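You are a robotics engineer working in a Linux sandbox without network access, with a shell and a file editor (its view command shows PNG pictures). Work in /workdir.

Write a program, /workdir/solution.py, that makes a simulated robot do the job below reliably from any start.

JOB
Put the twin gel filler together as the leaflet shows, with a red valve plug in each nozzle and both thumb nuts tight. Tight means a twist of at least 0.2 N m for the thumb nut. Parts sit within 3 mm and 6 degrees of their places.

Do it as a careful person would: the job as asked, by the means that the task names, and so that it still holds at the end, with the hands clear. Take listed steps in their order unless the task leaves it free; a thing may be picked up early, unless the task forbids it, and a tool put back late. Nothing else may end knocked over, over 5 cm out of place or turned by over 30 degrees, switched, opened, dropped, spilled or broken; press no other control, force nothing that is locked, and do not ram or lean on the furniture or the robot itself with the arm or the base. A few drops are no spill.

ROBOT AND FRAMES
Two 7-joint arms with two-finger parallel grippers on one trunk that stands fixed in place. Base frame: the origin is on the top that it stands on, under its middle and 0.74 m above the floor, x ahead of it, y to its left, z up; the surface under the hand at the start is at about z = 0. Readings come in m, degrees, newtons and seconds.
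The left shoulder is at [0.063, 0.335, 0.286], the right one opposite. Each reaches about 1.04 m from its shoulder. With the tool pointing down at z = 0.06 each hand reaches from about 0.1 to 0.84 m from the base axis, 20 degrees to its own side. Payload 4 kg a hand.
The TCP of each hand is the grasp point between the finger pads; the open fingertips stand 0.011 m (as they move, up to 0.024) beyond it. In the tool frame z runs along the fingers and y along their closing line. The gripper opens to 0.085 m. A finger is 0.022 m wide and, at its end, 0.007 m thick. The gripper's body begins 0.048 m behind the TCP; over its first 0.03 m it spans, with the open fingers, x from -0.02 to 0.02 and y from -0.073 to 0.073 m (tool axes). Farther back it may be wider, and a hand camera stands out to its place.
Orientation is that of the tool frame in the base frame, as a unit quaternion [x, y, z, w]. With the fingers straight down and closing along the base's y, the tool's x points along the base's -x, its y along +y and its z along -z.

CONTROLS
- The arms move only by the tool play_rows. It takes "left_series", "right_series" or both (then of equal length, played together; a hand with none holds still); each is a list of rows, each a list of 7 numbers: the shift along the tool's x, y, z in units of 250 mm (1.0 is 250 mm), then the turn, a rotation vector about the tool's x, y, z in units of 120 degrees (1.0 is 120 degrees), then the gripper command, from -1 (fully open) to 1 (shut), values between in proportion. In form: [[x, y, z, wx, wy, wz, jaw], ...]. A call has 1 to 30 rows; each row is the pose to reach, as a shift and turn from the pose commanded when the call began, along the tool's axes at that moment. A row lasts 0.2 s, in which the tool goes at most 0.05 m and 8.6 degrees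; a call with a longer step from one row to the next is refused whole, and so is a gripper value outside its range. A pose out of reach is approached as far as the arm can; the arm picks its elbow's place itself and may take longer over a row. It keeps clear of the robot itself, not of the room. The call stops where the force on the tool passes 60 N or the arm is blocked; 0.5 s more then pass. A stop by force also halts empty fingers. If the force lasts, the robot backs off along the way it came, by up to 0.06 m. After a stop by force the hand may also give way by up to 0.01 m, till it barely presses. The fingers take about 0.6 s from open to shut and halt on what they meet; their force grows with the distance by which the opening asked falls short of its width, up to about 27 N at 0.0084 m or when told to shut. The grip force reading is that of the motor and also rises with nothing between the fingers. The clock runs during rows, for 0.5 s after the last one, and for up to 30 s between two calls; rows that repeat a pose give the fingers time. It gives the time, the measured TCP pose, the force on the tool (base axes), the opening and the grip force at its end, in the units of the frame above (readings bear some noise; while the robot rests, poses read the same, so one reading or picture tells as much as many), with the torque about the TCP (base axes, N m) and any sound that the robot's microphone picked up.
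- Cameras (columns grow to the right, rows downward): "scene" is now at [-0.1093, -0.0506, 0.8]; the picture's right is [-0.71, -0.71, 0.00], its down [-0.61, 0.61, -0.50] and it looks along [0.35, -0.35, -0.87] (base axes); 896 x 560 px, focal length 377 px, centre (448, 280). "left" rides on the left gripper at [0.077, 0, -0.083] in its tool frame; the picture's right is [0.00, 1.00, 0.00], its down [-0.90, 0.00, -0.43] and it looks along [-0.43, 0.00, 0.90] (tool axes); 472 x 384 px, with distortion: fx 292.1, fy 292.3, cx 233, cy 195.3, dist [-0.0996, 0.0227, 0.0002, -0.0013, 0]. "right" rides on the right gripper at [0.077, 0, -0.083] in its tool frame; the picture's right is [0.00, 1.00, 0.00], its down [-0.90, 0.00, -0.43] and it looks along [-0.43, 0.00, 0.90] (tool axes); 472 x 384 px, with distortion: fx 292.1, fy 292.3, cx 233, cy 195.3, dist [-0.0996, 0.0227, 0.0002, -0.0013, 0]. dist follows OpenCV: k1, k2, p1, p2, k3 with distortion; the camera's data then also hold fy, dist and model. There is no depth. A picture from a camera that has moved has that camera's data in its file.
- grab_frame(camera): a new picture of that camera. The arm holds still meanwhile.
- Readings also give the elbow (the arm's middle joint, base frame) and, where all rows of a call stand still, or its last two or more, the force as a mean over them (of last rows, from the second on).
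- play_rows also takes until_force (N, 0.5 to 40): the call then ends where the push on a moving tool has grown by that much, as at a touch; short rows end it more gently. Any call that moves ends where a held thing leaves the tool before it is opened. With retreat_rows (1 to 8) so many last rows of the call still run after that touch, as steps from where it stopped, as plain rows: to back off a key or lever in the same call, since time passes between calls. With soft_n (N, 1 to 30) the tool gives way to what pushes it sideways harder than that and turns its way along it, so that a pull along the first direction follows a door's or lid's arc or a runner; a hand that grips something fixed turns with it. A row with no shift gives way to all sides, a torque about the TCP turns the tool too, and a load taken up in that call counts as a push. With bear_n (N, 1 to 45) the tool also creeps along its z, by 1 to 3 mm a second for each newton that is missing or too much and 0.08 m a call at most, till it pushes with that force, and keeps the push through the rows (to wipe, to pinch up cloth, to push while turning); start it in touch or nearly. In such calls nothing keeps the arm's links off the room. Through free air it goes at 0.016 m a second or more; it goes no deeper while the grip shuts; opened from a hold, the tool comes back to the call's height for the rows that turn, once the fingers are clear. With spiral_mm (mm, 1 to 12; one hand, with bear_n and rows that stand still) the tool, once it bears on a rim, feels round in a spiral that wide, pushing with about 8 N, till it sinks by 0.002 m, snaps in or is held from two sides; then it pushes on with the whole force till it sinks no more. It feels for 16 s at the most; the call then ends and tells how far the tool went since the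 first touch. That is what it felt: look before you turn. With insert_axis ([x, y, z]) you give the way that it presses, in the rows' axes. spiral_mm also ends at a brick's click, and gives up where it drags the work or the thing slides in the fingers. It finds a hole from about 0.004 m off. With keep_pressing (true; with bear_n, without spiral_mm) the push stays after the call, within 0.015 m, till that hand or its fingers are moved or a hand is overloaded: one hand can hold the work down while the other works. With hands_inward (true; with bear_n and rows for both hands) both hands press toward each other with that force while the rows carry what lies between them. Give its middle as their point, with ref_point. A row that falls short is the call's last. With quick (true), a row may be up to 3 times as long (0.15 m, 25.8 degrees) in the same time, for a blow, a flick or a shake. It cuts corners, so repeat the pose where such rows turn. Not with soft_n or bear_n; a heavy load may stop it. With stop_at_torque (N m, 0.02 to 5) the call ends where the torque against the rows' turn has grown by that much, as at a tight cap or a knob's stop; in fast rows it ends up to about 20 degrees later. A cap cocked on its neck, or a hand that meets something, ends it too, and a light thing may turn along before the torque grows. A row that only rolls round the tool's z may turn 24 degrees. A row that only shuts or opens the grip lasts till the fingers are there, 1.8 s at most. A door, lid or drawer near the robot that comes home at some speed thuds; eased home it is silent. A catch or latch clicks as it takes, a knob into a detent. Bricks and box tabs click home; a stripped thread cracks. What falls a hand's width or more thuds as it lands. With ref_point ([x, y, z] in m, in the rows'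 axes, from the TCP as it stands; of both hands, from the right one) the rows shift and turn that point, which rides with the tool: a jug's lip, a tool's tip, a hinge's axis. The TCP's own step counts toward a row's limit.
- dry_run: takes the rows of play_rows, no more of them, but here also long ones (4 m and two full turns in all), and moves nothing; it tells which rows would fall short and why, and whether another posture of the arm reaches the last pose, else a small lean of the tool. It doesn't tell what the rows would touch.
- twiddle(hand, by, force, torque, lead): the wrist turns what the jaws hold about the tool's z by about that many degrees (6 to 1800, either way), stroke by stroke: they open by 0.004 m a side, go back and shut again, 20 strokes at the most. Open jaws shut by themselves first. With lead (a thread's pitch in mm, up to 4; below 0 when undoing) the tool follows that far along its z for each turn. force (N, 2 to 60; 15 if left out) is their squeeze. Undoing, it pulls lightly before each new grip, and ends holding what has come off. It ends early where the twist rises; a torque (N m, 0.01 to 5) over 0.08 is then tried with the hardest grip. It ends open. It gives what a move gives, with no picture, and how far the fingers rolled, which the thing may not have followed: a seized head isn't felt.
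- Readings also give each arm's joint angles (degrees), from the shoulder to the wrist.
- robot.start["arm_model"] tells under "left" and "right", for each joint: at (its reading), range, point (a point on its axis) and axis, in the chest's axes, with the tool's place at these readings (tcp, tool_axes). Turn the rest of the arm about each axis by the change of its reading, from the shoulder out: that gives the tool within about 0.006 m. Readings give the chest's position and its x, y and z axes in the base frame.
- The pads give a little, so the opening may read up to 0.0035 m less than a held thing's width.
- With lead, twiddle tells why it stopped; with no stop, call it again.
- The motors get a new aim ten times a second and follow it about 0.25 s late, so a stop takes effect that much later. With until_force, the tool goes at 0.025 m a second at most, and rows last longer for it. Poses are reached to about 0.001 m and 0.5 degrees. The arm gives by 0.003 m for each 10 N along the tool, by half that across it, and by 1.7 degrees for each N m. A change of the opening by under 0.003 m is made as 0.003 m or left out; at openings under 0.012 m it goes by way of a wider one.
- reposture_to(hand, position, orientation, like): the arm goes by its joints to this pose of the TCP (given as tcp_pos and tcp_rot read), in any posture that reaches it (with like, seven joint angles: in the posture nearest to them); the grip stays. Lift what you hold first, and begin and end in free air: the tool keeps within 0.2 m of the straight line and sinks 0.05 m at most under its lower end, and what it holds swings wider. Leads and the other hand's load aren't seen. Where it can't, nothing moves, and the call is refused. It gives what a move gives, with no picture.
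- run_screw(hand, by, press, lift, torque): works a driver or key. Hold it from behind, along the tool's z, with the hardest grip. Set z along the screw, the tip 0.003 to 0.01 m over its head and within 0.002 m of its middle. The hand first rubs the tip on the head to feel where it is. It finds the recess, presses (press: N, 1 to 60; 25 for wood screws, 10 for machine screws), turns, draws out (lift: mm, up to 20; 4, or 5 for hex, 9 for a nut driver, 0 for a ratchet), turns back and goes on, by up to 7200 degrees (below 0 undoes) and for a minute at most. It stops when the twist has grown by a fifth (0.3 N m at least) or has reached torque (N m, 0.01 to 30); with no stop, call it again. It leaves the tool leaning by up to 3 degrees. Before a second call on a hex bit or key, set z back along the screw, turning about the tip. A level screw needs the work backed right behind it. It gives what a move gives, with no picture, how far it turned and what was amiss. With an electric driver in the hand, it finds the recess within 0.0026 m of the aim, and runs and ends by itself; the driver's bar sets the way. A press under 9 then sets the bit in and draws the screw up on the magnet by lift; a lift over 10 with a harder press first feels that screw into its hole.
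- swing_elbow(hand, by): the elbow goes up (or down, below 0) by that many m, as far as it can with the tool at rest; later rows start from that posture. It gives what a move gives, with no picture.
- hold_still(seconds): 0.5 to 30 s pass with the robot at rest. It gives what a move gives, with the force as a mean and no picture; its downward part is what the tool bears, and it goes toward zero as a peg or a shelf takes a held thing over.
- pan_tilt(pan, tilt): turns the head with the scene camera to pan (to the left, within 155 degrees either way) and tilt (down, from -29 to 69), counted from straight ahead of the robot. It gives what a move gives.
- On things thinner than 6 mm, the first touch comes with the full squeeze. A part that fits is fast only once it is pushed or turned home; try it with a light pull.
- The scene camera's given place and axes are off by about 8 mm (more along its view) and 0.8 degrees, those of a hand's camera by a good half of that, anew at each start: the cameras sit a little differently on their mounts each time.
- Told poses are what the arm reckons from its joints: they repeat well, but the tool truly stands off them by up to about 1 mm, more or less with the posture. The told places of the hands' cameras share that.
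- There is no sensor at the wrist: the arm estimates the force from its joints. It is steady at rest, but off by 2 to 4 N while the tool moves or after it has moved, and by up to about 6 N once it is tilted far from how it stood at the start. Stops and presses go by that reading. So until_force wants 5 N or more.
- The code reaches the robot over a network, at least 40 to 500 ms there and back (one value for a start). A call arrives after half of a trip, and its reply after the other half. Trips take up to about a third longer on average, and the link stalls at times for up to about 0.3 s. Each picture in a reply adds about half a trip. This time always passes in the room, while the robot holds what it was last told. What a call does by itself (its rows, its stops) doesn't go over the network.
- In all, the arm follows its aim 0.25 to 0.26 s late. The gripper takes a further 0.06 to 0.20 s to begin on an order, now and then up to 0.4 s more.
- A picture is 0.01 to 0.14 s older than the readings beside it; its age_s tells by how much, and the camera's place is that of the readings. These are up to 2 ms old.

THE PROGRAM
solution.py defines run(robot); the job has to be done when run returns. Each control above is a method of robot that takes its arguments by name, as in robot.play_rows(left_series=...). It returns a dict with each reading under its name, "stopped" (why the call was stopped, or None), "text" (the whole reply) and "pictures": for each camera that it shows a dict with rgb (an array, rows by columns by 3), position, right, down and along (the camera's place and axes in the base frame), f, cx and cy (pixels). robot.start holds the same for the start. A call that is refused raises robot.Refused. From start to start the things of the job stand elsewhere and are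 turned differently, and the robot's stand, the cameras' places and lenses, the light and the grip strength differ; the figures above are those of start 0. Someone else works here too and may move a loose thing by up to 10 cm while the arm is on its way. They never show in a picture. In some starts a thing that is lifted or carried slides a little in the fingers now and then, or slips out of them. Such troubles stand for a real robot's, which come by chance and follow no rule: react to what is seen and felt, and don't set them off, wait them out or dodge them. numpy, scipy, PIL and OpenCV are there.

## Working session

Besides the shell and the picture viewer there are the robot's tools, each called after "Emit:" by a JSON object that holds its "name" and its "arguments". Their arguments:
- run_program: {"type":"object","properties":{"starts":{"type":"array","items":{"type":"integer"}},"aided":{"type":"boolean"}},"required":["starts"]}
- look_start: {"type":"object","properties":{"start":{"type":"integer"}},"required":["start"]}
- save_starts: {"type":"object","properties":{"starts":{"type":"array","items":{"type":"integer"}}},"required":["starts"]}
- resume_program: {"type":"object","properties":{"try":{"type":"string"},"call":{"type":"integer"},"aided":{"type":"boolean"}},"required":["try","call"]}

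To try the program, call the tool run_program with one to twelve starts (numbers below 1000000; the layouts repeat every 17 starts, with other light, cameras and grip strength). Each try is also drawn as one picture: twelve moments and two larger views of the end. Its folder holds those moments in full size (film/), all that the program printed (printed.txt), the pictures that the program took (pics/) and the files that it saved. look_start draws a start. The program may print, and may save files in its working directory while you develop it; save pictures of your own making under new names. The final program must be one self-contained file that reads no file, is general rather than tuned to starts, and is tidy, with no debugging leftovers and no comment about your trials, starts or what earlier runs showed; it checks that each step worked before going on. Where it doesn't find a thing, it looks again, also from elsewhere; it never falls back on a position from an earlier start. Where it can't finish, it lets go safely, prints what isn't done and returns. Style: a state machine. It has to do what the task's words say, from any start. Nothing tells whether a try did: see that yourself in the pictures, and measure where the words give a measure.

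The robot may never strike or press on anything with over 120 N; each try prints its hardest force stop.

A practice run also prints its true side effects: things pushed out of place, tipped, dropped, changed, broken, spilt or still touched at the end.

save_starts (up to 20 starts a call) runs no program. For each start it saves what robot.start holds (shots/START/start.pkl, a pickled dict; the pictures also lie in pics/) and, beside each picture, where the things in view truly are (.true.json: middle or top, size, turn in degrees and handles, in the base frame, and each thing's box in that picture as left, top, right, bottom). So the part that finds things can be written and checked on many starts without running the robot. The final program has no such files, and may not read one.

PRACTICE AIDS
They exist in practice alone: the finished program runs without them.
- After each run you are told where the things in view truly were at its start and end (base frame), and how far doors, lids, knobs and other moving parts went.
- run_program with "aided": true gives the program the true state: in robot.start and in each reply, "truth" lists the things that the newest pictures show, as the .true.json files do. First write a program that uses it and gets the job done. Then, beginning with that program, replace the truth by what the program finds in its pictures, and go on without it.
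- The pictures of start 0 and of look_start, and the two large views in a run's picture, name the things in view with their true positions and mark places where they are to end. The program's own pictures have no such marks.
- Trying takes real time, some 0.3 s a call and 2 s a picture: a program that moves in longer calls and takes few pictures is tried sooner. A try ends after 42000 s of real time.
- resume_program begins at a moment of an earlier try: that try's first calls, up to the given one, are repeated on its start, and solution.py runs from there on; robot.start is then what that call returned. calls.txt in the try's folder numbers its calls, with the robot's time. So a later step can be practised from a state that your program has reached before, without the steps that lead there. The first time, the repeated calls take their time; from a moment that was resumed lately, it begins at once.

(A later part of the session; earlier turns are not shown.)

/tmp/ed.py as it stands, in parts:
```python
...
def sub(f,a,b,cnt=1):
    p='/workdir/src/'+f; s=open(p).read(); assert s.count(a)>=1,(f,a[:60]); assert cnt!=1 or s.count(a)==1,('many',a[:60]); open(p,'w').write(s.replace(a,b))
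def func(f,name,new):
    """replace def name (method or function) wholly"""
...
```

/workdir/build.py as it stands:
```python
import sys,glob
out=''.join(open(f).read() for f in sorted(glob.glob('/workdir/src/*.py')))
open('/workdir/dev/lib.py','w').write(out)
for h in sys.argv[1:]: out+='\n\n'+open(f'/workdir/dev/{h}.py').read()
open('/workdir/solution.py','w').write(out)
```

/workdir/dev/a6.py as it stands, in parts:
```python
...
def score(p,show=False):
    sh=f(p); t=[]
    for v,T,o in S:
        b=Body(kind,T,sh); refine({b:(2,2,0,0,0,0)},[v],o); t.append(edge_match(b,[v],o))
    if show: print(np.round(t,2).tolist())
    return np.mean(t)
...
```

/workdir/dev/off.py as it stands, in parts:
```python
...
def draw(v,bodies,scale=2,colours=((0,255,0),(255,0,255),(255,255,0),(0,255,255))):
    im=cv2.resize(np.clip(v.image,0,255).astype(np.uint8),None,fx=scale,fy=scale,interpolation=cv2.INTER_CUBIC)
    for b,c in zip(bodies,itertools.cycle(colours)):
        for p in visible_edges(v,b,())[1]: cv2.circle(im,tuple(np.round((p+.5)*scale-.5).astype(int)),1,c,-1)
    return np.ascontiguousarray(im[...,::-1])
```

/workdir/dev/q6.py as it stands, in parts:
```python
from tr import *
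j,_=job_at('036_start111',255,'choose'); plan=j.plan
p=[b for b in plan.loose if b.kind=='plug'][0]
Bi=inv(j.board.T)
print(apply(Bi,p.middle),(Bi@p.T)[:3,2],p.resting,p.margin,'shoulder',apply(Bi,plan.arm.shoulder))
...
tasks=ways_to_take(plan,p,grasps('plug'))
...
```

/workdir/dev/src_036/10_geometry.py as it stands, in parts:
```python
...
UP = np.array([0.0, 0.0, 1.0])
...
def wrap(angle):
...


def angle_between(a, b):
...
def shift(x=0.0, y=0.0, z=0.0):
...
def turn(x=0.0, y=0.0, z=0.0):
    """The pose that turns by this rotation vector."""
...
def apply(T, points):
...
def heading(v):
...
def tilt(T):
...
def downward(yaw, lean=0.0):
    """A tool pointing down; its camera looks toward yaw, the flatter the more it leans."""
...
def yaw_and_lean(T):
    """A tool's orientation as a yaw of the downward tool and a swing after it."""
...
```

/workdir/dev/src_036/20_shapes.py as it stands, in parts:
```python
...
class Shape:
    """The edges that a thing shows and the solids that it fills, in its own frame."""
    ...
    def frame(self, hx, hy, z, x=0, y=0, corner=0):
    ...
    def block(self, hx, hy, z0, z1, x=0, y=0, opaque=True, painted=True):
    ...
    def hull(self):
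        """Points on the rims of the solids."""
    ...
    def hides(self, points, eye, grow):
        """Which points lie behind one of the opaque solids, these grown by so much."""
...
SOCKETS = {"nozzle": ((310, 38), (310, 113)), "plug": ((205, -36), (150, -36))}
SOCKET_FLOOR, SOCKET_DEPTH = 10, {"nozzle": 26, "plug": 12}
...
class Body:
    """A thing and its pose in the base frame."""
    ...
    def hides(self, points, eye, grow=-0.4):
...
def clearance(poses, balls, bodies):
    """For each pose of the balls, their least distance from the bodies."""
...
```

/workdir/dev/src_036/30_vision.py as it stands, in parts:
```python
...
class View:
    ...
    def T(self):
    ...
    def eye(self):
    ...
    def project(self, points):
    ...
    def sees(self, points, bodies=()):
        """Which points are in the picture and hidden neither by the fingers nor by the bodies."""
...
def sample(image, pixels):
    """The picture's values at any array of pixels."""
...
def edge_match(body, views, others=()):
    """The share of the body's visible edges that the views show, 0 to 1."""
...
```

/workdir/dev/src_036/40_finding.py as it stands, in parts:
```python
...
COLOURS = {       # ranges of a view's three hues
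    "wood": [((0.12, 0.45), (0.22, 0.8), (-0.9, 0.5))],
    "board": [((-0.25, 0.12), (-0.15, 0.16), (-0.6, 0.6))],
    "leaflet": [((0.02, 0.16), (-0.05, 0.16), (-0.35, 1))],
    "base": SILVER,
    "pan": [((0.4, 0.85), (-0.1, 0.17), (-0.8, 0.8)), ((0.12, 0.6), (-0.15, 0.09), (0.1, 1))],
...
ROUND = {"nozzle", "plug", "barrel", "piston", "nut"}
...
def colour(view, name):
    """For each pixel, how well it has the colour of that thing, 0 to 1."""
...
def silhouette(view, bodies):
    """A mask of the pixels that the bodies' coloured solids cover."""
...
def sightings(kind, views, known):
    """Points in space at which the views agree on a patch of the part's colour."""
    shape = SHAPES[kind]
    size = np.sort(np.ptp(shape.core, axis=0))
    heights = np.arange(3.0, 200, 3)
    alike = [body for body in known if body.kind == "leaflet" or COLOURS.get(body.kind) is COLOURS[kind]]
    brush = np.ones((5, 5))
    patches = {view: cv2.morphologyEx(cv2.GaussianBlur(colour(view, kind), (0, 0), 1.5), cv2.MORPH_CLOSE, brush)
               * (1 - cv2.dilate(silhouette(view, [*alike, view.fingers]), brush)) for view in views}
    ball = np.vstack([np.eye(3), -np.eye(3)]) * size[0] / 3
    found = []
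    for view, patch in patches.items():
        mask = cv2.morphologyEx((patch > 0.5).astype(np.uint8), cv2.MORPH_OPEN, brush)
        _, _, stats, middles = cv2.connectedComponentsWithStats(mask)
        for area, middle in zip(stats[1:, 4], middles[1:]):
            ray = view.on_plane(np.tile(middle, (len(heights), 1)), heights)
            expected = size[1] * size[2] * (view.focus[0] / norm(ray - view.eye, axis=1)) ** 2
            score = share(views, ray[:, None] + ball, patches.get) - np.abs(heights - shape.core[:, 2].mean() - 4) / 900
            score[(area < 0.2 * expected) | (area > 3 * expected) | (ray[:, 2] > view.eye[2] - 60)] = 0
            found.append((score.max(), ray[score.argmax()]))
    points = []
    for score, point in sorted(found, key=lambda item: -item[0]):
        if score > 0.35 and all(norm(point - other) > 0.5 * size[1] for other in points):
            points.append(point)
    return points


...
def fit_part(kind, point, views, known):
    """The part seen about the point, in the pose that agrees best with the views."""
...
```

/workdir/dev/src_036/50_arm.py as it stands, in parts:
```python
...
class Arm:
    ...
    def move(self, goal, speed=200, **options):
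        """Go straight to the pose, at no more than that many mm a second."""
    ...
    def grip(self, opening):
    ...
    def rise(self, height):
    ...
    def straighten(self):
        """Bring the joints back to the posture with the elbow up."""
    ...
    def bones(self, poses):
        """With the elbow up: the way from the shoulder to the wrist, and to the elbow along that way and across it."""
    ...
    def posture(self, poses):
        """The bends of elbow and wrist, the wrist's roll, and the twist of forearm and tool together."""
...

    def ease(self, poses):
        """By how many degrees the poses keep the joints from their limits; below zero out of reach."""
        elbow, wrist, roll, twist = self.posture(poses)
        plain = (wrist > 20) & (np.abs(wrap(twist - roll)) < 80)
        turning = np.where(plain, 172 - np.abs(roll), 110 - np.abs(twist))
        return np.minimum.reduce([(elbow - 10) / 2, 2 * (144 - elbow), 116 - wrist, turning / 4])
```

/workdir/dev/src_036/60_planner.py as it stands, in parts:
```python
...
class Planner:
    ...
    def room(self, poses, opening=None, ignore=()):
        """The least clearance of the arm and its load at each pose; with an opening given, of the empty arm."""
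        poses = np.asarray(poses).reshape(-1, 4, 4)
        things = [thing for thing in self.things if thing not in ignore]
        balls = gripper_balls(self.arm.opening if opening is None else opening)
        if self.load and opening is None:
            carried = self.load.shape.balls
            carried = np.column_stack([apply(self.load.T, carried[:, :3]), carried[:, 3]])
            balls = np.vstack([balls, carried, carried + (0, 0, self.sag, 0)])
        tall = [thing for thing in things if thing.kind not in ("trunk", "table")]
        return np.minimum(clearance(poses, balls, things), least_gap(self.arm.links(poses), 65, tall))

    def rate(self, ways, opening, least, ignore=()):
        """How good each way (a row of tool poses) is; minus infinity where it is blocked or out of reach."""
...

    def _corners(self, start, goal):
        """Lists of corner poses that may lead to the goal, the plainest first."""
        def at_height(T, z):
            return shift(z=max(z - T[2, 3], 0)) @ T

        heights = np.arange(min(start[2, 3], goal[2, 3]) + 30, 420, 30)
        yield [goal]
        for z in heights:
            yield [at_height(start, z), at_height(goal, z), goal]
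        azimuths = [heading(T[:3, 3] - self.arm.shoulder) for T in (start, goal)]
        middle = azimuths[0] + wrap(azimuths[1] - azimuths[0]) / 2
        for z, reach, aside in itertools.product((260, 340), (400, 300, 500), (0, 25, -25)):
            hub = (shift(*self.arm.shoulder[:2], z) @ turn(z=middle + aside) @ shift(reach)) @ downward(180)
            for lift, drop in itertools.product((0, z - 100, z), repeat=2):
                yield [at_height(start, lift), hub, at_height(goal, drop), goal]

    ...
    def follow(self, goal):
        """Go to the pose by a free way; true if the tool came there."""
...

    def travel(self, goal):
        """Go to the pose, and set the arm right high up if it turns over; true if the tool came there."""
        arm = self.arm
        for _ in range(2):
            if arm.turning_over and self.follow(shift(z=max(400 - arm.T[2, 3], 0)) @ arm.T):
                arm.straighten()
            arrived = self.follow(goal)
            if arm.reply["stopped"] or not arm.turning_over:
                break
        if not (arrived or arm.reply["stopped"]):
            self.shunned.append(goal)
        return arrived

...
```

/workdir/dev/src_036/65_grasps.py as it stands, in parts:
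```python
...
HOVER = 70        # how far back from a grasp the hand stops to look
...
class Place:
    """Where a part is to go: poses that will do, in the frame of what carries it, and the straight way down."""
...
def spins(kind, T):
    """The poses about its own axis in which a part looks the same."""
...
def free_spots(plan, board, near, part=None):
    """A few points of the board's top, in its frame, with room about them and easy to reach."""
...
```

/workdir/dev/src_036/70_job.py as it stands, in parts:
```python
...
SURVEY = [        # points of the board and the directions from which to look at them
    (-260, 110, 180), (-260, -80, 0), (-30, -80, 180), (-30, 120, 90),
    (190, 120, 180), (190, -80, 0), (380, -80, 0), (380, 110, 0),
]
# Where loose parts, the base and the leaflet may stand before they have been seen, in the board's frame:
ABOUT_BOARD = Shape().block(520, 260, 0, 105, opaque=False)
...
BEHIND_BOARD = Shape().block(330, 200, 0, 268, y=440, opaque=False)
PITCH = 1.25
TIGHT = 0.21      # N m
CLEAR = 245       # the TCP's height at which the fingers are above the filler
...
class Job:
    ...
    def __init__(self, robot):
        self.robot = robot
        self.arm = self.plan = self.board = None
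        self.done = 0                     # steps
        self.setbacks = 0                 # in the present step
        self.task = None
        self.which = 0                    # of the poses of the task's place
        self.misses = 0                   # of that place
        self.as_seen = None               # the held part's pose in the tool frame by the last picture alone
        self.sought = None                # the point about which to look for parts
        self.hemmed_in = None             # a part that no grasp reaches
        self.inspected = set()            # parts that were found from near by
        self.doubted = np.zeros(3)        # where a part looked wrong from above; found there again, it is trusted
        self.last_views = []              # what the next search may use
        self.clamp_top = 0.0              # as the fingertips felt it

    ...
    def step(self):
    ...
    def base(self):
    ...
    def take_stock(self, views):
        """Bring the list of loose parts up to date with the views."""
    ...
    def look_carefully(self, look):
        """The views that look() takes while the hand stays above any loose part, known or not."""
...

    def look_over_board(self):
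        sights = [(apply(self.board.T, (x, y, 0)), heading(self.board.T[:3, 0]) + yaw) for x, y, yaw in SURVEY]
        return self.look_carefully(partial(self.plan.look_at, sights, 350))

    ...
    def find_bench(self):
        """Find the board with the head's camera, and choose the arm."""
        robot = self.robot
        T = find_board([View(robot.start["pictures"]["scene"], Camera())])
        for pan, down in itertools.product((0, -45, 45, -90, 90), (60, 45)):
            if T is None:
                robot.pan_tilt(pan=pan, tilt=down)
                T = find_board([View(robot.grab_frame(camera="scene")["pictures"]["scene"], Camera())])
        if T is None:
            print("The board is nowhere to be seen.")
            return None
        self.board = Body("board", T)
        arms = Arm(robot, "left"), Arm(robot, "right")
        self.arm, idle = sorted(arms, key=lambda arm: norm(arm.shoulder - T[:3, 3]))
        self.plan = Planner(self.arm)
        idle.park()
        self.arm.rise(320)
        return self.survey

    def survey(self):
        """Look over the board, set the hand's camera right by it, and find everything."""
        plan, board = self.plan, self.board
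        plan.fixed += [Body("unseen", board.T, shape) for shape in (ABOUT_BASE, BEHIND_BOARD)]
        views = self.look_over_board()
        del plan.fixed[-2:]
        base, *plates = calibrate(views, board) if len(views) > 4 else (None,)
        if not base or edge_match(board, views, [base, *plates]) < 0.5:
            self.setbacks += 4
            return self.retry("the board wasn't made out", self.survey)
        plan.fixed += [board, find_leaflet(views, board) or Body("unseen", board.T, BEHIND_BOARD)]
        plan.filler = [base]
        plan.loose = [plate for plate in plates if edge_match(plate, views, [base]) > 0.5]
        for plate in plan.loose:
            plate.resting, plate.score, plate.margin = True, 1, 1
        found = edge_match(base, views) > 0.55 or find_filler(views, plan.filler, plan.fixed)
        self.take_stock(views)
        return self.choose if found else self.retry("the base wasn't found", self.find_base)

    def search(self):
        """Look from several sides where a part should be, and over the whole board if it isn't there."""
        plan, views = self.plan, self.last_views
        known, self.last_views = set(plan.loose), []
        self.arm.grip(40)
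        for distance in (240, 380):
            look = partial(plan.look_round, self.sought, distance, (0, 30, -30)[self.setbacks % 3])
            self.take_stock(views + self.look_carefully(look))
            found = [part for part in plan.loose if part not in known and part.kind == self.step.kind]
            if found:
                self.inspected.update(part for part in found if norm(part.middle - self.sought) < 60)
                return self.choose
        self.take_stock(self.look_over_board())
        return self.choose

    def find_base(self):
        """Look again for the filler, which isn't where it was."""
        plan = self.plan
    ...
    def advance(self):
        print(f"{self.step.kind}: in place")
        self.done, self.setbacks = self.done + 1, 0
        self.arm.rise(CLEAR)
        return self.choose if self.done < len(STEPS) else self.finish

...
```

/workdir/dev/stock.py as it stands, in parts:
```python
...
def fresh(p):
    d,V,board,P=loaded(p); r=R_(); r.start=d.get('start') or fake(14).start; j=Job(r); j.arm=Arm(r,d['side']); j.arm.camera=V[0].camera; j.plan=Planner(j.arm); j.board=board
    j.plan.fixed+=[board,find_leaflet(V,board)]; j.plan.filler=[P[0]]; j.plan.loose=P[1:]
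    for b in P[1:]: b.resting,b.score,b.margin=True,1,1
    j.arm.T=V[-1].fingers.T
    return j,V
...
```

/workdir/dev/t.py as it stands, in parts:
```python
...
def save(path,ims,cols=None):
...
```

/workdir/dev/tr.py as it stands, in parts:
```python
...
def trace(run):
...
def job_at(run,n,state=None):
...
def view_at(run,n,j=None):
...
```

```bash
cd /workdir/dev && cat > e1.py <<'EOF'
from ed import *
# --- lying rests from which the part can be stood up
func('65_grasps.py','rests','''
def room_to_stand_up(plan, poses, part):
    """For each pose of the lying part, whether a hand can come at it slantwise from its top."""
    tools = np.array([shift(*apply(T, part.shape.middle) + 30 * UP) @ downward(heading(-T[:3, 2]), 50) for T in poses])
    return np.isfinite(plan.rate(np.stack([tools, tools @ shift(z=-HOVER)], 1), 40, 8, [part]))


def rests(plan, board, part):
    """Places on the board where the part can wait for a better grasp: upright, else on its side across the arm."""
    kind, shape = part.kind, part.shape
    spots = free_spots(plan, board, part.middle, part)
    if kind in SOCKETS:
        others = [other for other in plan.loose if other is not part]
        empty = [T for T in (shift(x, y, SOCKET_FLOOR) for x, y in SOCKETS[kind])
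                 if clearance(board.T @ T, shape.balls, others)[0] > 3 and norm((board.T @ T - part.T)[:3, 3]) > 5]
        if empty:
            yield Place(board, np.concatenate([spins(kind, T) for T in empty]), SOCKET_DEPTH[kind])
    yield Place(board, np.array([shift(*spot) @ turn(z=yaw) for spot in spots for yaw in range(0, 360, 15)]), 2)
    if kind in ROUND and tilt(part.T) > 50:
        shoulder, lift = apply(inv(board.T), plan.arm.shoulder), shift(z=shape.hull[:, 0].max() + 1)
        across = [shift(*spot) @ turn(z=heading(spot - shoulder) + yaw) for spot in spots for yaw in (-90, -60, 60, 90)
                  if norm(apply(board.T, spot) - part.middle) > 25]
        lying = [turn(y=90) @ turn(z=spin) @ shift(*-shape.middle) for spin in (0, 180)]
        poses = np.array([lift @ A @ B for A in across for B in lying])
        handy = room_to_stand_up(plan, board.T @ poses, part)
        yield from (Place(board, poses[some], 2) for some in (handy, ~handy) if some.any())
''')
# --- sightings in front of the leaflet
sub('40_finding.py','''    alike = [body for body in known if body.kind == "leaflet" or COLOURS.get(body.kind) is COLOURS[kind]]
    brush = np.ones((5, 5))
    patches = {view: cv2.morphologyEx(cv2.GaussianBlur(colour(view, kind), (0, 0), 1.5), cv2.MORPH_CLOSE, brush)
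               * (1 - cv2.dilate(silhouette(view, [*alike, view.fingers]), brush)) for view in views}
    ball = np.vstack([np.eye(3), -np.eye(3)]) * size[0] / 3
    found = []
    for view, patch in patches.items():
        mask = cv2.morphologyEx((patch > 0.5).astype(np.uint8), cv2.MORPH_OPEN, brush)
        _, _, stats, middles = cv2.connectedComponentsWithStats(mask)
        for area, middle in zip(stats[1:, 4], middles[1:]):
''','''    alike = [body for body in known if COLOURS.get(body.kind) is COLOURS[kind]]
    drawn = [body for body in known if body.kind == "leaflet"]    # its drawings have the parts' colours
    brush = np.ones((5, 5))
    patches = {view: cv2.morphologyEx(cv2.GaussianBlur(colour(view, kind), (0, 0), 1.5), cv2.MORPH_CLOSE, brush)
               * (1 - cv2.dilate(silhouette(view, [*alike, view.fingers]), brush))
               * (1 - np.float32(0.55) * cv2.dilate(silhouette(view, drawn), brush)) for view in views}
    ball = np.vstack([np.eye(3), -np.eye(3)]) * size[0] / 3
    found = []
    for (view, patch), level in itertools.product(patches.items(), (0.5, 0.35)):
        mask = cv2.morphologyEx((patch > level).astype(np.uint8), cv2.MORPH_OPEN, brush)
        _, _, stats, middles = cv2.connectedComponentsWithStats(mask)
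        for area, middle in zip(stats[1:, 4], middles[1:]):
''')
sub('40_finding.py','''(ray[:, 2] > view.eye[2] - 60)] = 0
''','''(ray[:, 2] > view.eye[2] - 60)] = 0
            for leaflet in drawn:
                score[leaflet.hides(ray, view.eye, 8)] = 0
''')
# --- arm: shoulder leaning back, wrist bent backward, parking
func('50_arm.py','park','''
    def park(self, azimuth):
        """Go up and point that way, out of the other arm's way."""
        self.rise(380)
        turned = azimuth - heading(self.T[:3, 3] - self.shoulder)
        place = apply(shift(*self.shoulder[:2]) @ turn(z=azimuth), (380, 0, 450))
        self.move(shift(*place) @ downward(yaw_and_lean(self.T)[0] + turned))
''')
func('50_arm.py','ease','''
    def ease(self, poses):
        """By how many degrees the poses keep the joints from their limits; below zero out of reach.

        Where the upper arm leans back or the wrist bends backward, the elbow may swing far aside.
        """
        poses = np.asarray(poses).reshape(-1, 4, 4)
        elbow, wrist, roll, twist = self.posture(poses)
        reach, along, across = self.bones(poses)
        forward = 90 - angle_between(along + across, reach * (1, 1, 0))
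        bent, backward = wrist > 20, np.abs(wrap(twist - roll)) > 80
        turning = np.where(bent & ~backward, 172 - np.abs(roll), 110 - np.abs(twist))
        return np.minimum.reduce([(elbow - 10) / 2, 2 * (144 - elbow), 116 - wrist, turning / 4, forward + 8,
                                  np.where(bent & backward, 4, np.inf)])
''')
sub('60_planner.py','not in ("trunk", "table")]','not in ("trunk", "table", "wall")]')
sub('60_planner.py','''    def travel(self, goal):
        """Go to the pose, and set the arm right high up if it turns over; true if the tool came there."""
        arm = self.arm
        for _ in range(2):
            if arm.turning_over and self.follow(shift(z=max(400 - arm.T[2, 3], 0)) @ arm.T):
                arm.straighten()
''','''    def travel(self, goal):
        """Go to the pose, and set the arm right high up if it turns over; true if the tool came there."""
        arm = self.arm
        for _ in range(2):
            if arm.turning_over:
                self.follow(self.hub(heading(arm.T[:3, 3] - arm.shoulder), 400, 360))
                if arm.T[2, 3] > 300:
                    arm.straighten()
''')
sub('60_planner.py','''    def _corners(self, start, goal):''','''    def hub(self, azimuth, reach, height):
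        """A pose that is easy for all joints."""
        return shift(*self.arm.shoulder[:2], height) @ turn(z=azimuth) @ shift(reach) @ downward(180)

    def _corners(self, start, goal):''')
sub('60_planner.py','''hub = (shift(*self.arm.shoulder[:2], z) @ turn(z=middle + aside) @ shift(reach)) @ downward(180)''','''hub = self.hub(middle + aside, reach, z)''')
# --- job
sub('70_job.py','''# Where loose parts, the base''','''OUTSKIRTS = [     # the same for the bench's top round the board
    (460, -80, 0), (460, 120, 0), (300, 240, 90), (150, 240, 90), (0, 240, 90),
    (-150, 240, 90), (-300, 240, 90), (-420, 120, 180), (-420, -80, 180),
]
# Where loose parts, the base''')
sub('70_job.py','''PITCH = 1.25
''','''# The wall behind the bench, and the bench's far corner, where other things stand:
WALL = Shape().block(1500, 50, 0, 1200, y=615, opaque=False)
CORNER = Shape().block(130, 100, 0, 300, x=-430, y=490, opaque=False)
PITCH = 1.25
''')
func('70_job.py','look_over_board','''
    def look_over(self, places):
        """Views of those places, which are given in the board's frame."""
        sights = [(apply(self.board.T, (x, y, 0)), heading(self.board.T[:3, 0]) + yaw) for x, y, yaw in places]
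        return self.look_carefully(partial(self.plan.look_at, sights, 350))
''')
sub('70_job.py','views = self.look_over_board()','views = self.look_over(SURVEY)')
sub('70_job.py','''        idle.park()
''','''        self.plan.fixed += [Body("wall", T, WALL), Body("unseen", T, CORNER)]
        by_the_wall = apply(inv(T), idle.shoulder)[1] > 0
        idle.park(heading(-T[:3, 0 if by_the_wall else 1]))
''')
func('70_job.py','search','''
    def search(self):
        """Look from several sides where a part should be; if it isn't there, and now and then, over the whole bench."""
        plan, views = self.plan, self.last_views
        known, self.last_views = set(plan.loose), []
        self.searches += 1
        self.arm.grip(40)
        for distance in (240, 380) if self.searches % 4 else ():
            look = partial(plan.look_round, self.sought, distance, (0, 30, -30)[self.setbacks % 3])
            self.take_stock(views + self.look_carefully(look))
            found = [part for part in plan.loose if part not in known and part.kind == self.step.kind]
            if found:
                self.inspected.update(part for part in found if norm(part.middle - self.sought) < 60)
                return self.choose
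        self.take_stock(self.look_over(SURVEY + OUTSKIRTS))
        return self.choose
''')
sub('70_job.py','''        self.setbacks = 0                 # in the present step
''','''        self.setbacks = self.searches = 0    # in the present step
''')
sub('70_job.py','self.done, self.setbacks = self.done + 1, 0','self.done, self.setbacks, self.searches = self.done + 1, 0, 0')
EOF
python3 e1.py && cd .. && python3 build.py h_spy && cd dev && python3 q6.py | tail -5 && cat > q8.py <<'EOF'
from tr import *
run='036_start105'
j,_=job_at(run,442,'search'); plan=j.plan
R=trace(run)
for a,b in((442,449),(450,455),(476,499)):
    vs=[view_at(run,r['n'],j) for r in R if r.get('call')=='grab_frame' and a<r['n']<=b]
    t0=time.time()
    for p in sightings('piston',vs,plan.things)[:6]:
        q=fit_part('piston',p,vs,plan.things); print(a,apply(inv(j.base.T),p),round(q.score,2),round(tilt(q.T)),apply(inv(j.base.T),q.middle))
    print(time.time()-t0)
EOF
python3 q8.py
```

```text
48 None
96 None
8 (90, np.float64(98.57821947668306))
16 (90, np.float64(98.57821947668305))
[array([  80., -100.,    8.]), array([180.,  40.,   8.]), array([-160.,  120.,    8.]), array([320., -60.,   8.])]
442 [346.8  95.2  -5. ] 0.01 0 [326.5  88.   49.5]
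442 [ -5.1 -29.9   1. ] 0.14 100 [15.3 -3.3 26.6]
1.7784981727600098
450 [314.2  -1.9  22. ] 0.1 100 [330.8  28.8  12.8]
450 [318.2  78.8  16. ] 0.14 100 [278.7  91.5  12.8]
450 [312.   64.3   1. ] 0.15 100 [337.9  84.   12.8]
450 [ 75.5 -20.5  16. ] 0.33 100 [ 35.  -32.4  24.5]
450 [ 84.8 228.1   4. ] 0.27 100 [ 40.5 209.9   2.8]
450 [339.4  10.6  -5. ] 0.01 100 [326.1  40.5  10.8]
5.007877826690674
476 [309.7  -4.1  28. ] 0.11 100 [342.1 -20.7  12.8]
476 [309.6  70.8  28. ] 0.13 100 [317.4  34.6  12.8]
476 [377.9  28.2 130. ] 0.07 100 [337.5  13.5  12.1]
476 [ 74.  -16.6   4. ] 0.23 100 [ 35.7 -30.9  26.8]
476 [159.8 254.1  16. ] 0.08 100 [110.2 256.9   2.8]
476 [436.1  78.6  79. ] 0.07 100 [433.2 124.6   2.8]
5.448027849197388
```

```bash
cd /workdir/dev && cat > q8.py <<'EOF'
from tr import *
def parts(body,views,known):
    core = apply(body.T, body.shape.core); inside,around,S=[],[],[]
    for view in views:
        seen = view.sees(core, set(known) - {body}); S.append(seen.mean())
        inside += list(sample(colour(view, body.kind), view.project(core[seen])))
        if seen.mean() > 0.5:
            mask = silhouette(view, [body]); rim = cv2.dilate(mask, np.ones((15, 15))) > cv2.dilate(mask, np.ones((7, 7)))
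            around.append(colour(view, body.kind)[rim].mean())
    print('  edges',[round(float(edge_match(body,[v],known)),2) for v in views],'inside',np.sum(inside) / (len(inside) + 0.2 * len(core)),'around',np.round(around,2).tolist(),'seen',np.round(S,2).tolist(),'score',body.score)
run='036_start105'
j,_=job_at(run,442,'search'); plan=j.plan
R=trace(run)
vs=[view_at(run,r['n'],j) for r in R if r.get('call')=='grab_frame' and 450<r['n']<=455]
ims=[]
for p in ((75.5,-20.5,16),(84.8,228,4)):
    q=fit_part('piston',apply(j.base.T,p),vs,plan.things); parts(q,vs,plan.things)
ims+=[draw(v,[q],3,plan.things,400) for v in vs]
for run,n in (('036_start110',313),('036_start114',299),('036_start105',684)):
    j,_=job_at(run,n,'pick'); q=j.task.part
    vs=[view_at(run,r['n'],j) for r in trace(run) if r.get('call')=='grab_frame' and r['n']<=n][-3:]
    parts(q,vs,j.plan.things); ims+=[draw(v,[q],3,j.plan.things,400) for v in vs]
save('x.png',[cv2.resize(i,(300,300)) for i in ims],6)
EOF
python3 q8.py
```

```text
  edges [0.0, 0.42, 0.41] inside 0.6952955 around [0.05999999865889549, 0.14000000059604645] seen [0.0, 1.0, 1.0] score 0.32281311931788276
  edges [0.71, 0.52, 0.65] inside 0.46772647 around [0.0] seen [1.0, 0.0, 0.0] score 0.2755146240477258
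  edges [0.0, 0.0, 0.0] inside 0.0 around [] seen [0.0, 0.0, 0.0] score 0.34802751979672414
  edges [0.0, 0.0, 0.0] inside 0.0 around [] seen [0.0, 0.0, 0.0] score 0.33781914217702214
  edges [0.72, 0.58, 0.59] inside 0.6548825 around [0.09000000357627869, 0.009999999776482582, 0.0] seen [1.0, 1.0, 1.0] score 0.4732944097240025
```

View /workdir/dev/x.png

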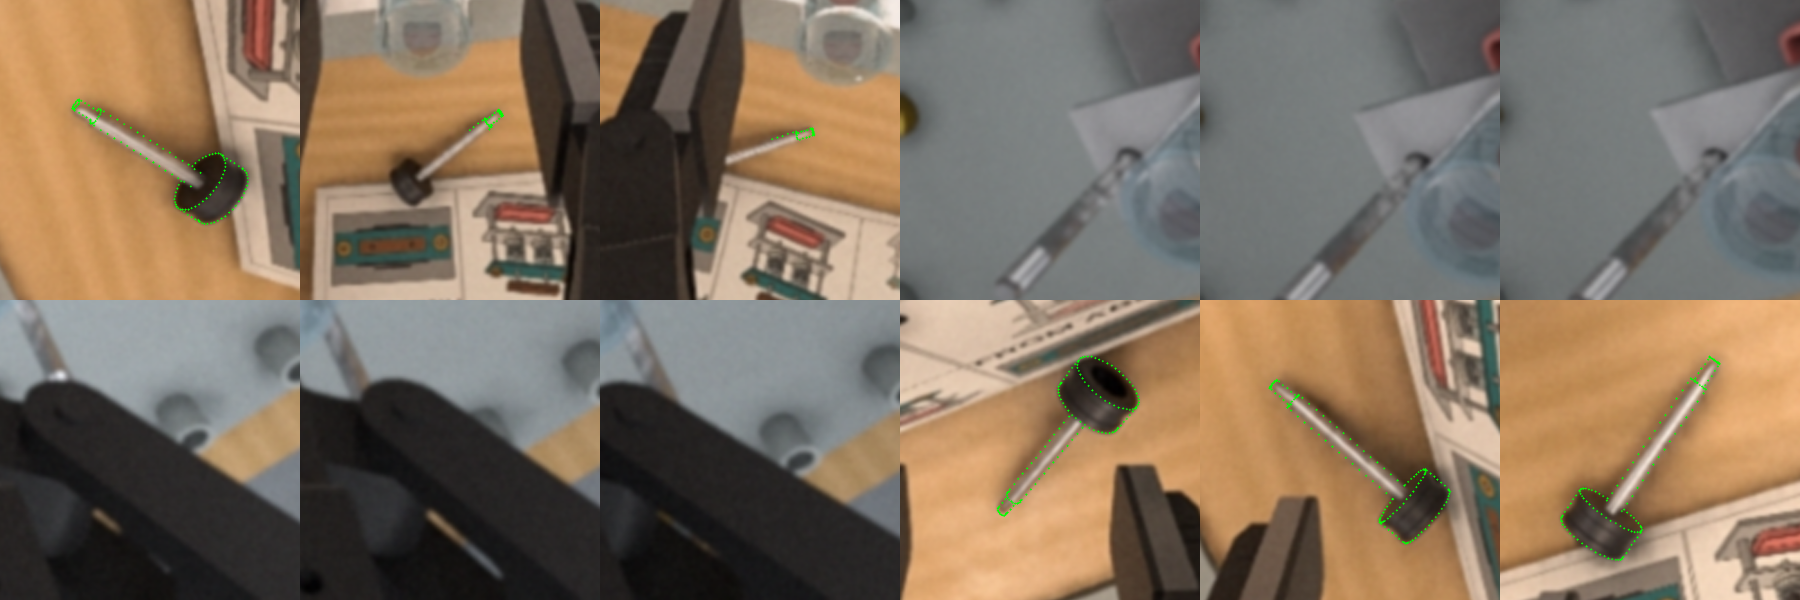

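```bash
cd /workdir/dev && cat h_spy.py; sed -i 's/j.arm.T=V\[-1\].fingers.T/j.arm.T=V[-1].fingers.T; j.plan.fixed+=[Body("wall",board.T,WALL),Body("unseen",board.T,CORNER)]/' stock.py; (python3 stock.py 0 > s0.txt 2>&1 & python3 stock.py 1 > s1.txt 2>&1; wait); cat s0.txt s1.txt | cut -c1-150
```

```text
import pickle, io, json, time, types, traceback
class _P(pickle.Pickler):
    def persistent_id(s, o):
        if isinstance(o, Spy): return ('robot',)
        if o is TABLE: return ('g', 'TABLE')
        if o is ABOUT_BOARD: return ('g', 'ABOUT_BOARD')
        if isinstance(o, Shape):
            for k, v in SHAPES.items():
                if v is o: return ('shape', k)
        if isinstance(o, type) and globals().get(o.__name__) is o and o.__module__ == Job.__module__: return ('g', o.__name__)
class _U(pickle.Unpickler):
    def persistent_load(s, p):
        return s.robot if p[0] == 'robot' else SHAPES[p[1]] if p[0] == 'shape' else globals()[p[1]]
def freeze(job):
    f = io.BytesIO(); _P(f).dump(job); return f.getvalue()
def thaw(blob, robot):
    u = _U(io.BytesIO(blob)); u.robot = robot; job = u.load()
    for k, v in Job(robot).__dict__.items(): job.__dict__.setdefault(k, v)
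    if job.plan:
        job.plan.__dict__.setdefault('shunned', []); job.arm.__dict__.setdefault('evidence', [(0.1*np.eye(5), np.zeros(5)), (np.eye(5), np.array([*job.arm.bias[:2], 0, 0, 0]))]); job.arm.__dict__.setdefault('sense', 1 if job.arm.side == 'right' else -1)
        for t in job.plan.fixed: t.kind = t.kind.replace('column', 'trunk')
    return job
def records(path):
    with open(path, 'rb') as f:
        while True:
            try: yield pickle.load(f)
            except EOFError: return
class Spy:
    def __init__(s, robot):
        s.robot = robot; s.start = robot.start; s.n = 0; s.f = open('trace.pkl', 'wb'); s.Refused = robot.Refused
    def put(s, **r): pickle.dump(r, s.f); s.f.flush()
    def __getattr__(s, k):
        fn = getattr(s.robot, k)
        def call(**a):
            s.n += 1
            try: o = fn(**a)
            except s.Refused as e:
                s.put(n=s.n, call=k, args=a, refused=str(e)); raise
            s.put(n=s.n, call=k, args=a, reply={q: v for q, v in o.items() if q != 'pictures' or k == 'grab_frame'}, cpu=time.process_time(), wall=time.time()); return o
        return call
STATES = [k for k, v in vars(Job).items() if k in "find_bench survey search find_base shove choose pick carry line_up insert push release set_aside try_floor press gauge run_down tighten advance finish give_up check inspect".split()]
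def _traced(name, fn):
    def state(self):
        if isinstance(self.robot, Spy) and self.robot.f: self.robot.put(n=self.robot.n, state=name, job=freeze(self))
        return fn(self)
    state.__name__ = name
    return state
for _k in STATES: setattr(Job, _k, _traced(_k, getattr(Job, _k)))
def run(robot):
    spy = Spy(robot)
    if robot.start['time'] > 0:
        want = json.load(open('/workdir/dev/resume.json'))
        for name, n in want:
            R = list(records(f'/workdir/runs/{name}/trace.pkl'))
            if any(r.get('call') and r['n'] == n and abs(r.get('reply', {}).get('time', -9) - robot.start['time']) < 0.06 for r in R) or len(want) == 1: break
        spy.start = R[0]['start']; spy.put(n=0, start=spy.start); spy.n = n
        for r in R[1:]:
            if r['n'] <= n and 'call' in r: spy.put(**r)
        r = [r for r in R if r['n'] == n and 'state' in r][0]
        job = thaw(r['job'], spy); job.find_bench = getattr(job, r['state'])
        first = job.find_bench
        def begin():
            del job.find_bench
            return first()
        job.find_bench = begin
    else:
        spy.put(n=0, start=robot.start); job = Job(spy)
    try: job.run()
    except Exception: traceback.print_exc(limit=-3)
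    spy.put(n=spy.n, state='end', job=freeze(job))
14 14 []  True 0.0 True 0.0 True 0.0 17.2
20 14 []  True 0.0 True 0.0 True 0.0 18.2
24 14 []  True 0.1 True 0.1 True 0.1 22.5
27 14 []  True 0.1 True 0.1 True 0.1 18.4
17 14 []  True 0.0 True 0.0 True 0.0 22.3
29 14 []  True 0.0 True 0.0 True 0.0 20.2
18 14 []  True 0.1 True 0.1 True 0.1 19.6
23 14 []  True 0.1 True 0.1 True 0.1 23.4
33 14 []  True 0.1 True 0.1 True 0.1 23.8
19 14 []  True 0.1 True 0.1 True 0.1 20.8
22 14 [('barrel', 5)]  True 0.1 True 0.1 True 0.1 20.7
26 14 []  True 0.2 True 0.2 True 0.2 19.6
30 14 []  True 0.0 True 0.0 True 0.0 21.4
25 14 []  True 0.1 True 0.1 True 0.1 23.0
32 14 []  True 0.1 True 0.1 True 0.1 21.0
21 14 []  True 0.1 True 0.1 True 0.1 21.5
28 14 []  True 0.0 True 0.0 True 0.0 21.7
```

```bash
cd /workdir/dev && python3 - <<'EOF'
s=open('h_spy.py').read()
s=s.replace("""        for t in job.plan.fixed: t.kind""","""        if job.board and not any(t.kind == 'wall' for t in job.plan.fixed): job.plan.fixed[1:1] = [Body('wall', job.board.T, WALL), Body('unseen', job.board.T, CORNER)]
        for t in job.plan.fixed: t.kind""")
open('h_spy.py','w').write(s)
EOF
cd .. && python3 build.py h_spy && cd dev && (python3 plantest.py 0 > s0.txt 2>&1 & python3 plantest.py 1 > s1.txt 2>&1; wait); cat s0.txt s1.txt | cut -c1-420
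```

```text
14 nozzle(tilt 0) lean 0 w 42 sc 118  8s | plug(tilt 0) lean 5 w 16 sc 113  0s | barrel(tilt 0) lean 5 w 40 sc 119  3s | barrel(tilt 0) lean 10 w 40 sc 118  1s | piston(tilt 0) lean 0 w 8 sc 109  6s | nut(tilt 26) lean 35 w 25.5 sc 98 RELAY tilt 0 8s
3 nozzle(tilt 0) lean 20 w 42 sc 104  1s | plug(tilt 0) lean 5 w 16 sc 106  0s | barrel(tilt 0) lean 5 w 40 sc 120  2s | piston(tilt 0) lean 0 w 8 sc 109  5s
7 nozzle(tilt 0) lean 5 w 42 sc 115  2s | nozzle(tilt 0) lean 25 w 42 sc 102  1s | plug(tilt 0) lean 5 w 16 sc 105  0s | barrel(tilt 0) lean 0 w 40 sc 122  11s | piston(tilt 100) lean 95 w 8 sc 89 RELAY tilt 90 2s | piston(tilt 90) lean 40 w 8 sc 97 RELAY tilt 0 10s
10 nozzle(tilt 0) lean 20 w 42 sc 103  1s | plug(tilt 0) lean 15 w 16 sc 115 RELAY tilt 0 3s | plug(tilt 0) lean 5 w 16 sc 110  0s | barrel(tilt 0) lean 20 w 40 sc 113  1s | piston(tilt 0) lean 0 w 8 sc 109  5s | piston(tilt 0) lean 25 w 8 sc 92  0s | nut(tilt 18) lean 50 w 25.5 sc 89 RELAY tilt 0 3s | nut(tilt 0) lean 10 w 25.5 sc 109 RELAY tilt 0 7s
0 nozzle(tilt 0) lean 0 w 42 sc 118  7s | plug(tilt 0) lean 5 w 16 sc 113  0s | barrel(tilt 0) lean 0 w 40 sc 122  11s | barrel(tilt 0) lean 0 w 40 sc 122  6s | piston(tilt 0) lean 15 w 8 sc 99  1s
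12 nozzle(tilt 0) lean 0 w 42 sc 118  7s | plug(tilt 0) lean 5 w 16 sc 101  0s | barrel(tilt 0) lean 0 w 40 sc 122  9s | piston(tilt 100) lean 55 w 8 sc 82 RELAY tilt 0 1s | nut(tilt 0) lean 25 w 25.5 sc 101 RELAY tilt 0 3s
1 nozzle(tilt 0) lean 5 w 42 sc 115  2s | nozzle(tilt 0) lean 10 w 42 sc 111  1s | barrel(tilt 0) lean 0 w 40 sc 122  7s
6 nozzle(tilt 0) lean 0 w 42 sc 118  6s | barrel(tilt 0) lean 5 w 40 sc 120  3s | barrel(tilt 0) lean 5 w 40 sc 120  1s | piston(tilt 0) lean 25 w 8 sc 95  0s | bar(tilt 1) lean 10 w 22 sc 116  0s
16 nozzle(tilt 0) lean 15 w 42 sc 108  1s | piston(tilt 0) lean 10 w 8 sc 102  1s
2 nozzle(tilt 0) lean 30 w 42 sc 99  1s | barrel(tilt 0) lean 20 w 40 sc 113  1s | piston(tilt 0) lean 0 w 8 sc 109  6s | piston(tilt 0) lean 0 w 8 sc 109  5s
5 nozzle(tilt 0) lean 0 w 42 sc 118  6s | nozzle(tilt 0) lean 5 w 42 sc 115  1s | barrel(tilt 0) lean 15 w 40 sc 115  1s | piston(tilt 72) lean 60 w 8 sc 96 RELAY tilt 0 3s | nut(tilt 21) lean 45 w 25.5 sc 94 RELAY tilt 0 3s
9 nozzle(tilt 0) lean 10 w 42 sc 111  2s | nozzle(tilt 0) lean 15 w 42 sc 108  1s | barrel(tilt 0) lean 0 w 40 sc 122  9s | barrel(tilt 0) lean 0 w 40 sc 122  6s | piston(tilt 66) lean 55 w 8 sc 99 RELAY tilt 0 4s
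13 nozzle(tilt 0) lean 0 w 42 sc 118  7s | plug(tilt 0) lean 20 w 16 sc 107 RELAY tilt 0 1s | barrel(tilt 0) lean 5 w 40 sc 120  4s | barrel(tilt 0) lean 15 w 40 sc 114  1s | piston(tilt 100) lean 90 w 8 sc 91 RELAY tilt 90 2s | piston(tilt 90) lean 40 w 8 sc 96 RELAY tilt 0 8s
8 nozzle(tilt 0) lean 0 w 42 sc 118  8s | plug(tilt 180) lean 150 w 7.5 sc 57 RELAY tilt 90 2s | plug(tilt 90) lean 45 w 16 sc 90 RELAY tilt 0 3s | barrel(tilt 0) lean 0 w 40 sc 122  5s | barrel(tilt 2) lean 10 w 40 sc 117  1s | piston(tilt 100) lean 55 w 8 sc 88 RELAY tilt 0 2s
15 nozzle(tilt 0) lean 0 w 42 sc 118  7s | plug(tilt 0) lean 5 w 16 sc 105  0s | barrel(tilt 0) lean 10 w 40 sc 118  2s | barrel(tilt 90) lean 30 w 40 sc 96  0s | piston(tilt 0) lean 10 w 8 sc 102  1s
4 nozzle(tilt 0) lean 15 w 42 sc 108  2s | nozzle(tilt 0) lean 25 w 42 sc 102  1s | plug(tilt 0) lean 5 w 16 sc 113  0s | barrel(tilt 3) lean 0 w 40 sc 122  7s | barrel(tilt 0) lean 5 w 40 sc 118  2s | piston(tilt 0) lean 5 w 8 sc 106  1s
11 nozzle(tilt 0) lean 5 w 42 sc 113  2s | nozzle(tilt 0) lean 25 w 42 sc 102  1s | barrel(tilt 0) lean 10 w 40 sc 118  1s | piston(tilt 0) lean 25 w 8 sc 95  0s | nut(tilt 0) lean 10 w 25.5 sc 107 RELAY tilt 0 7s
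```

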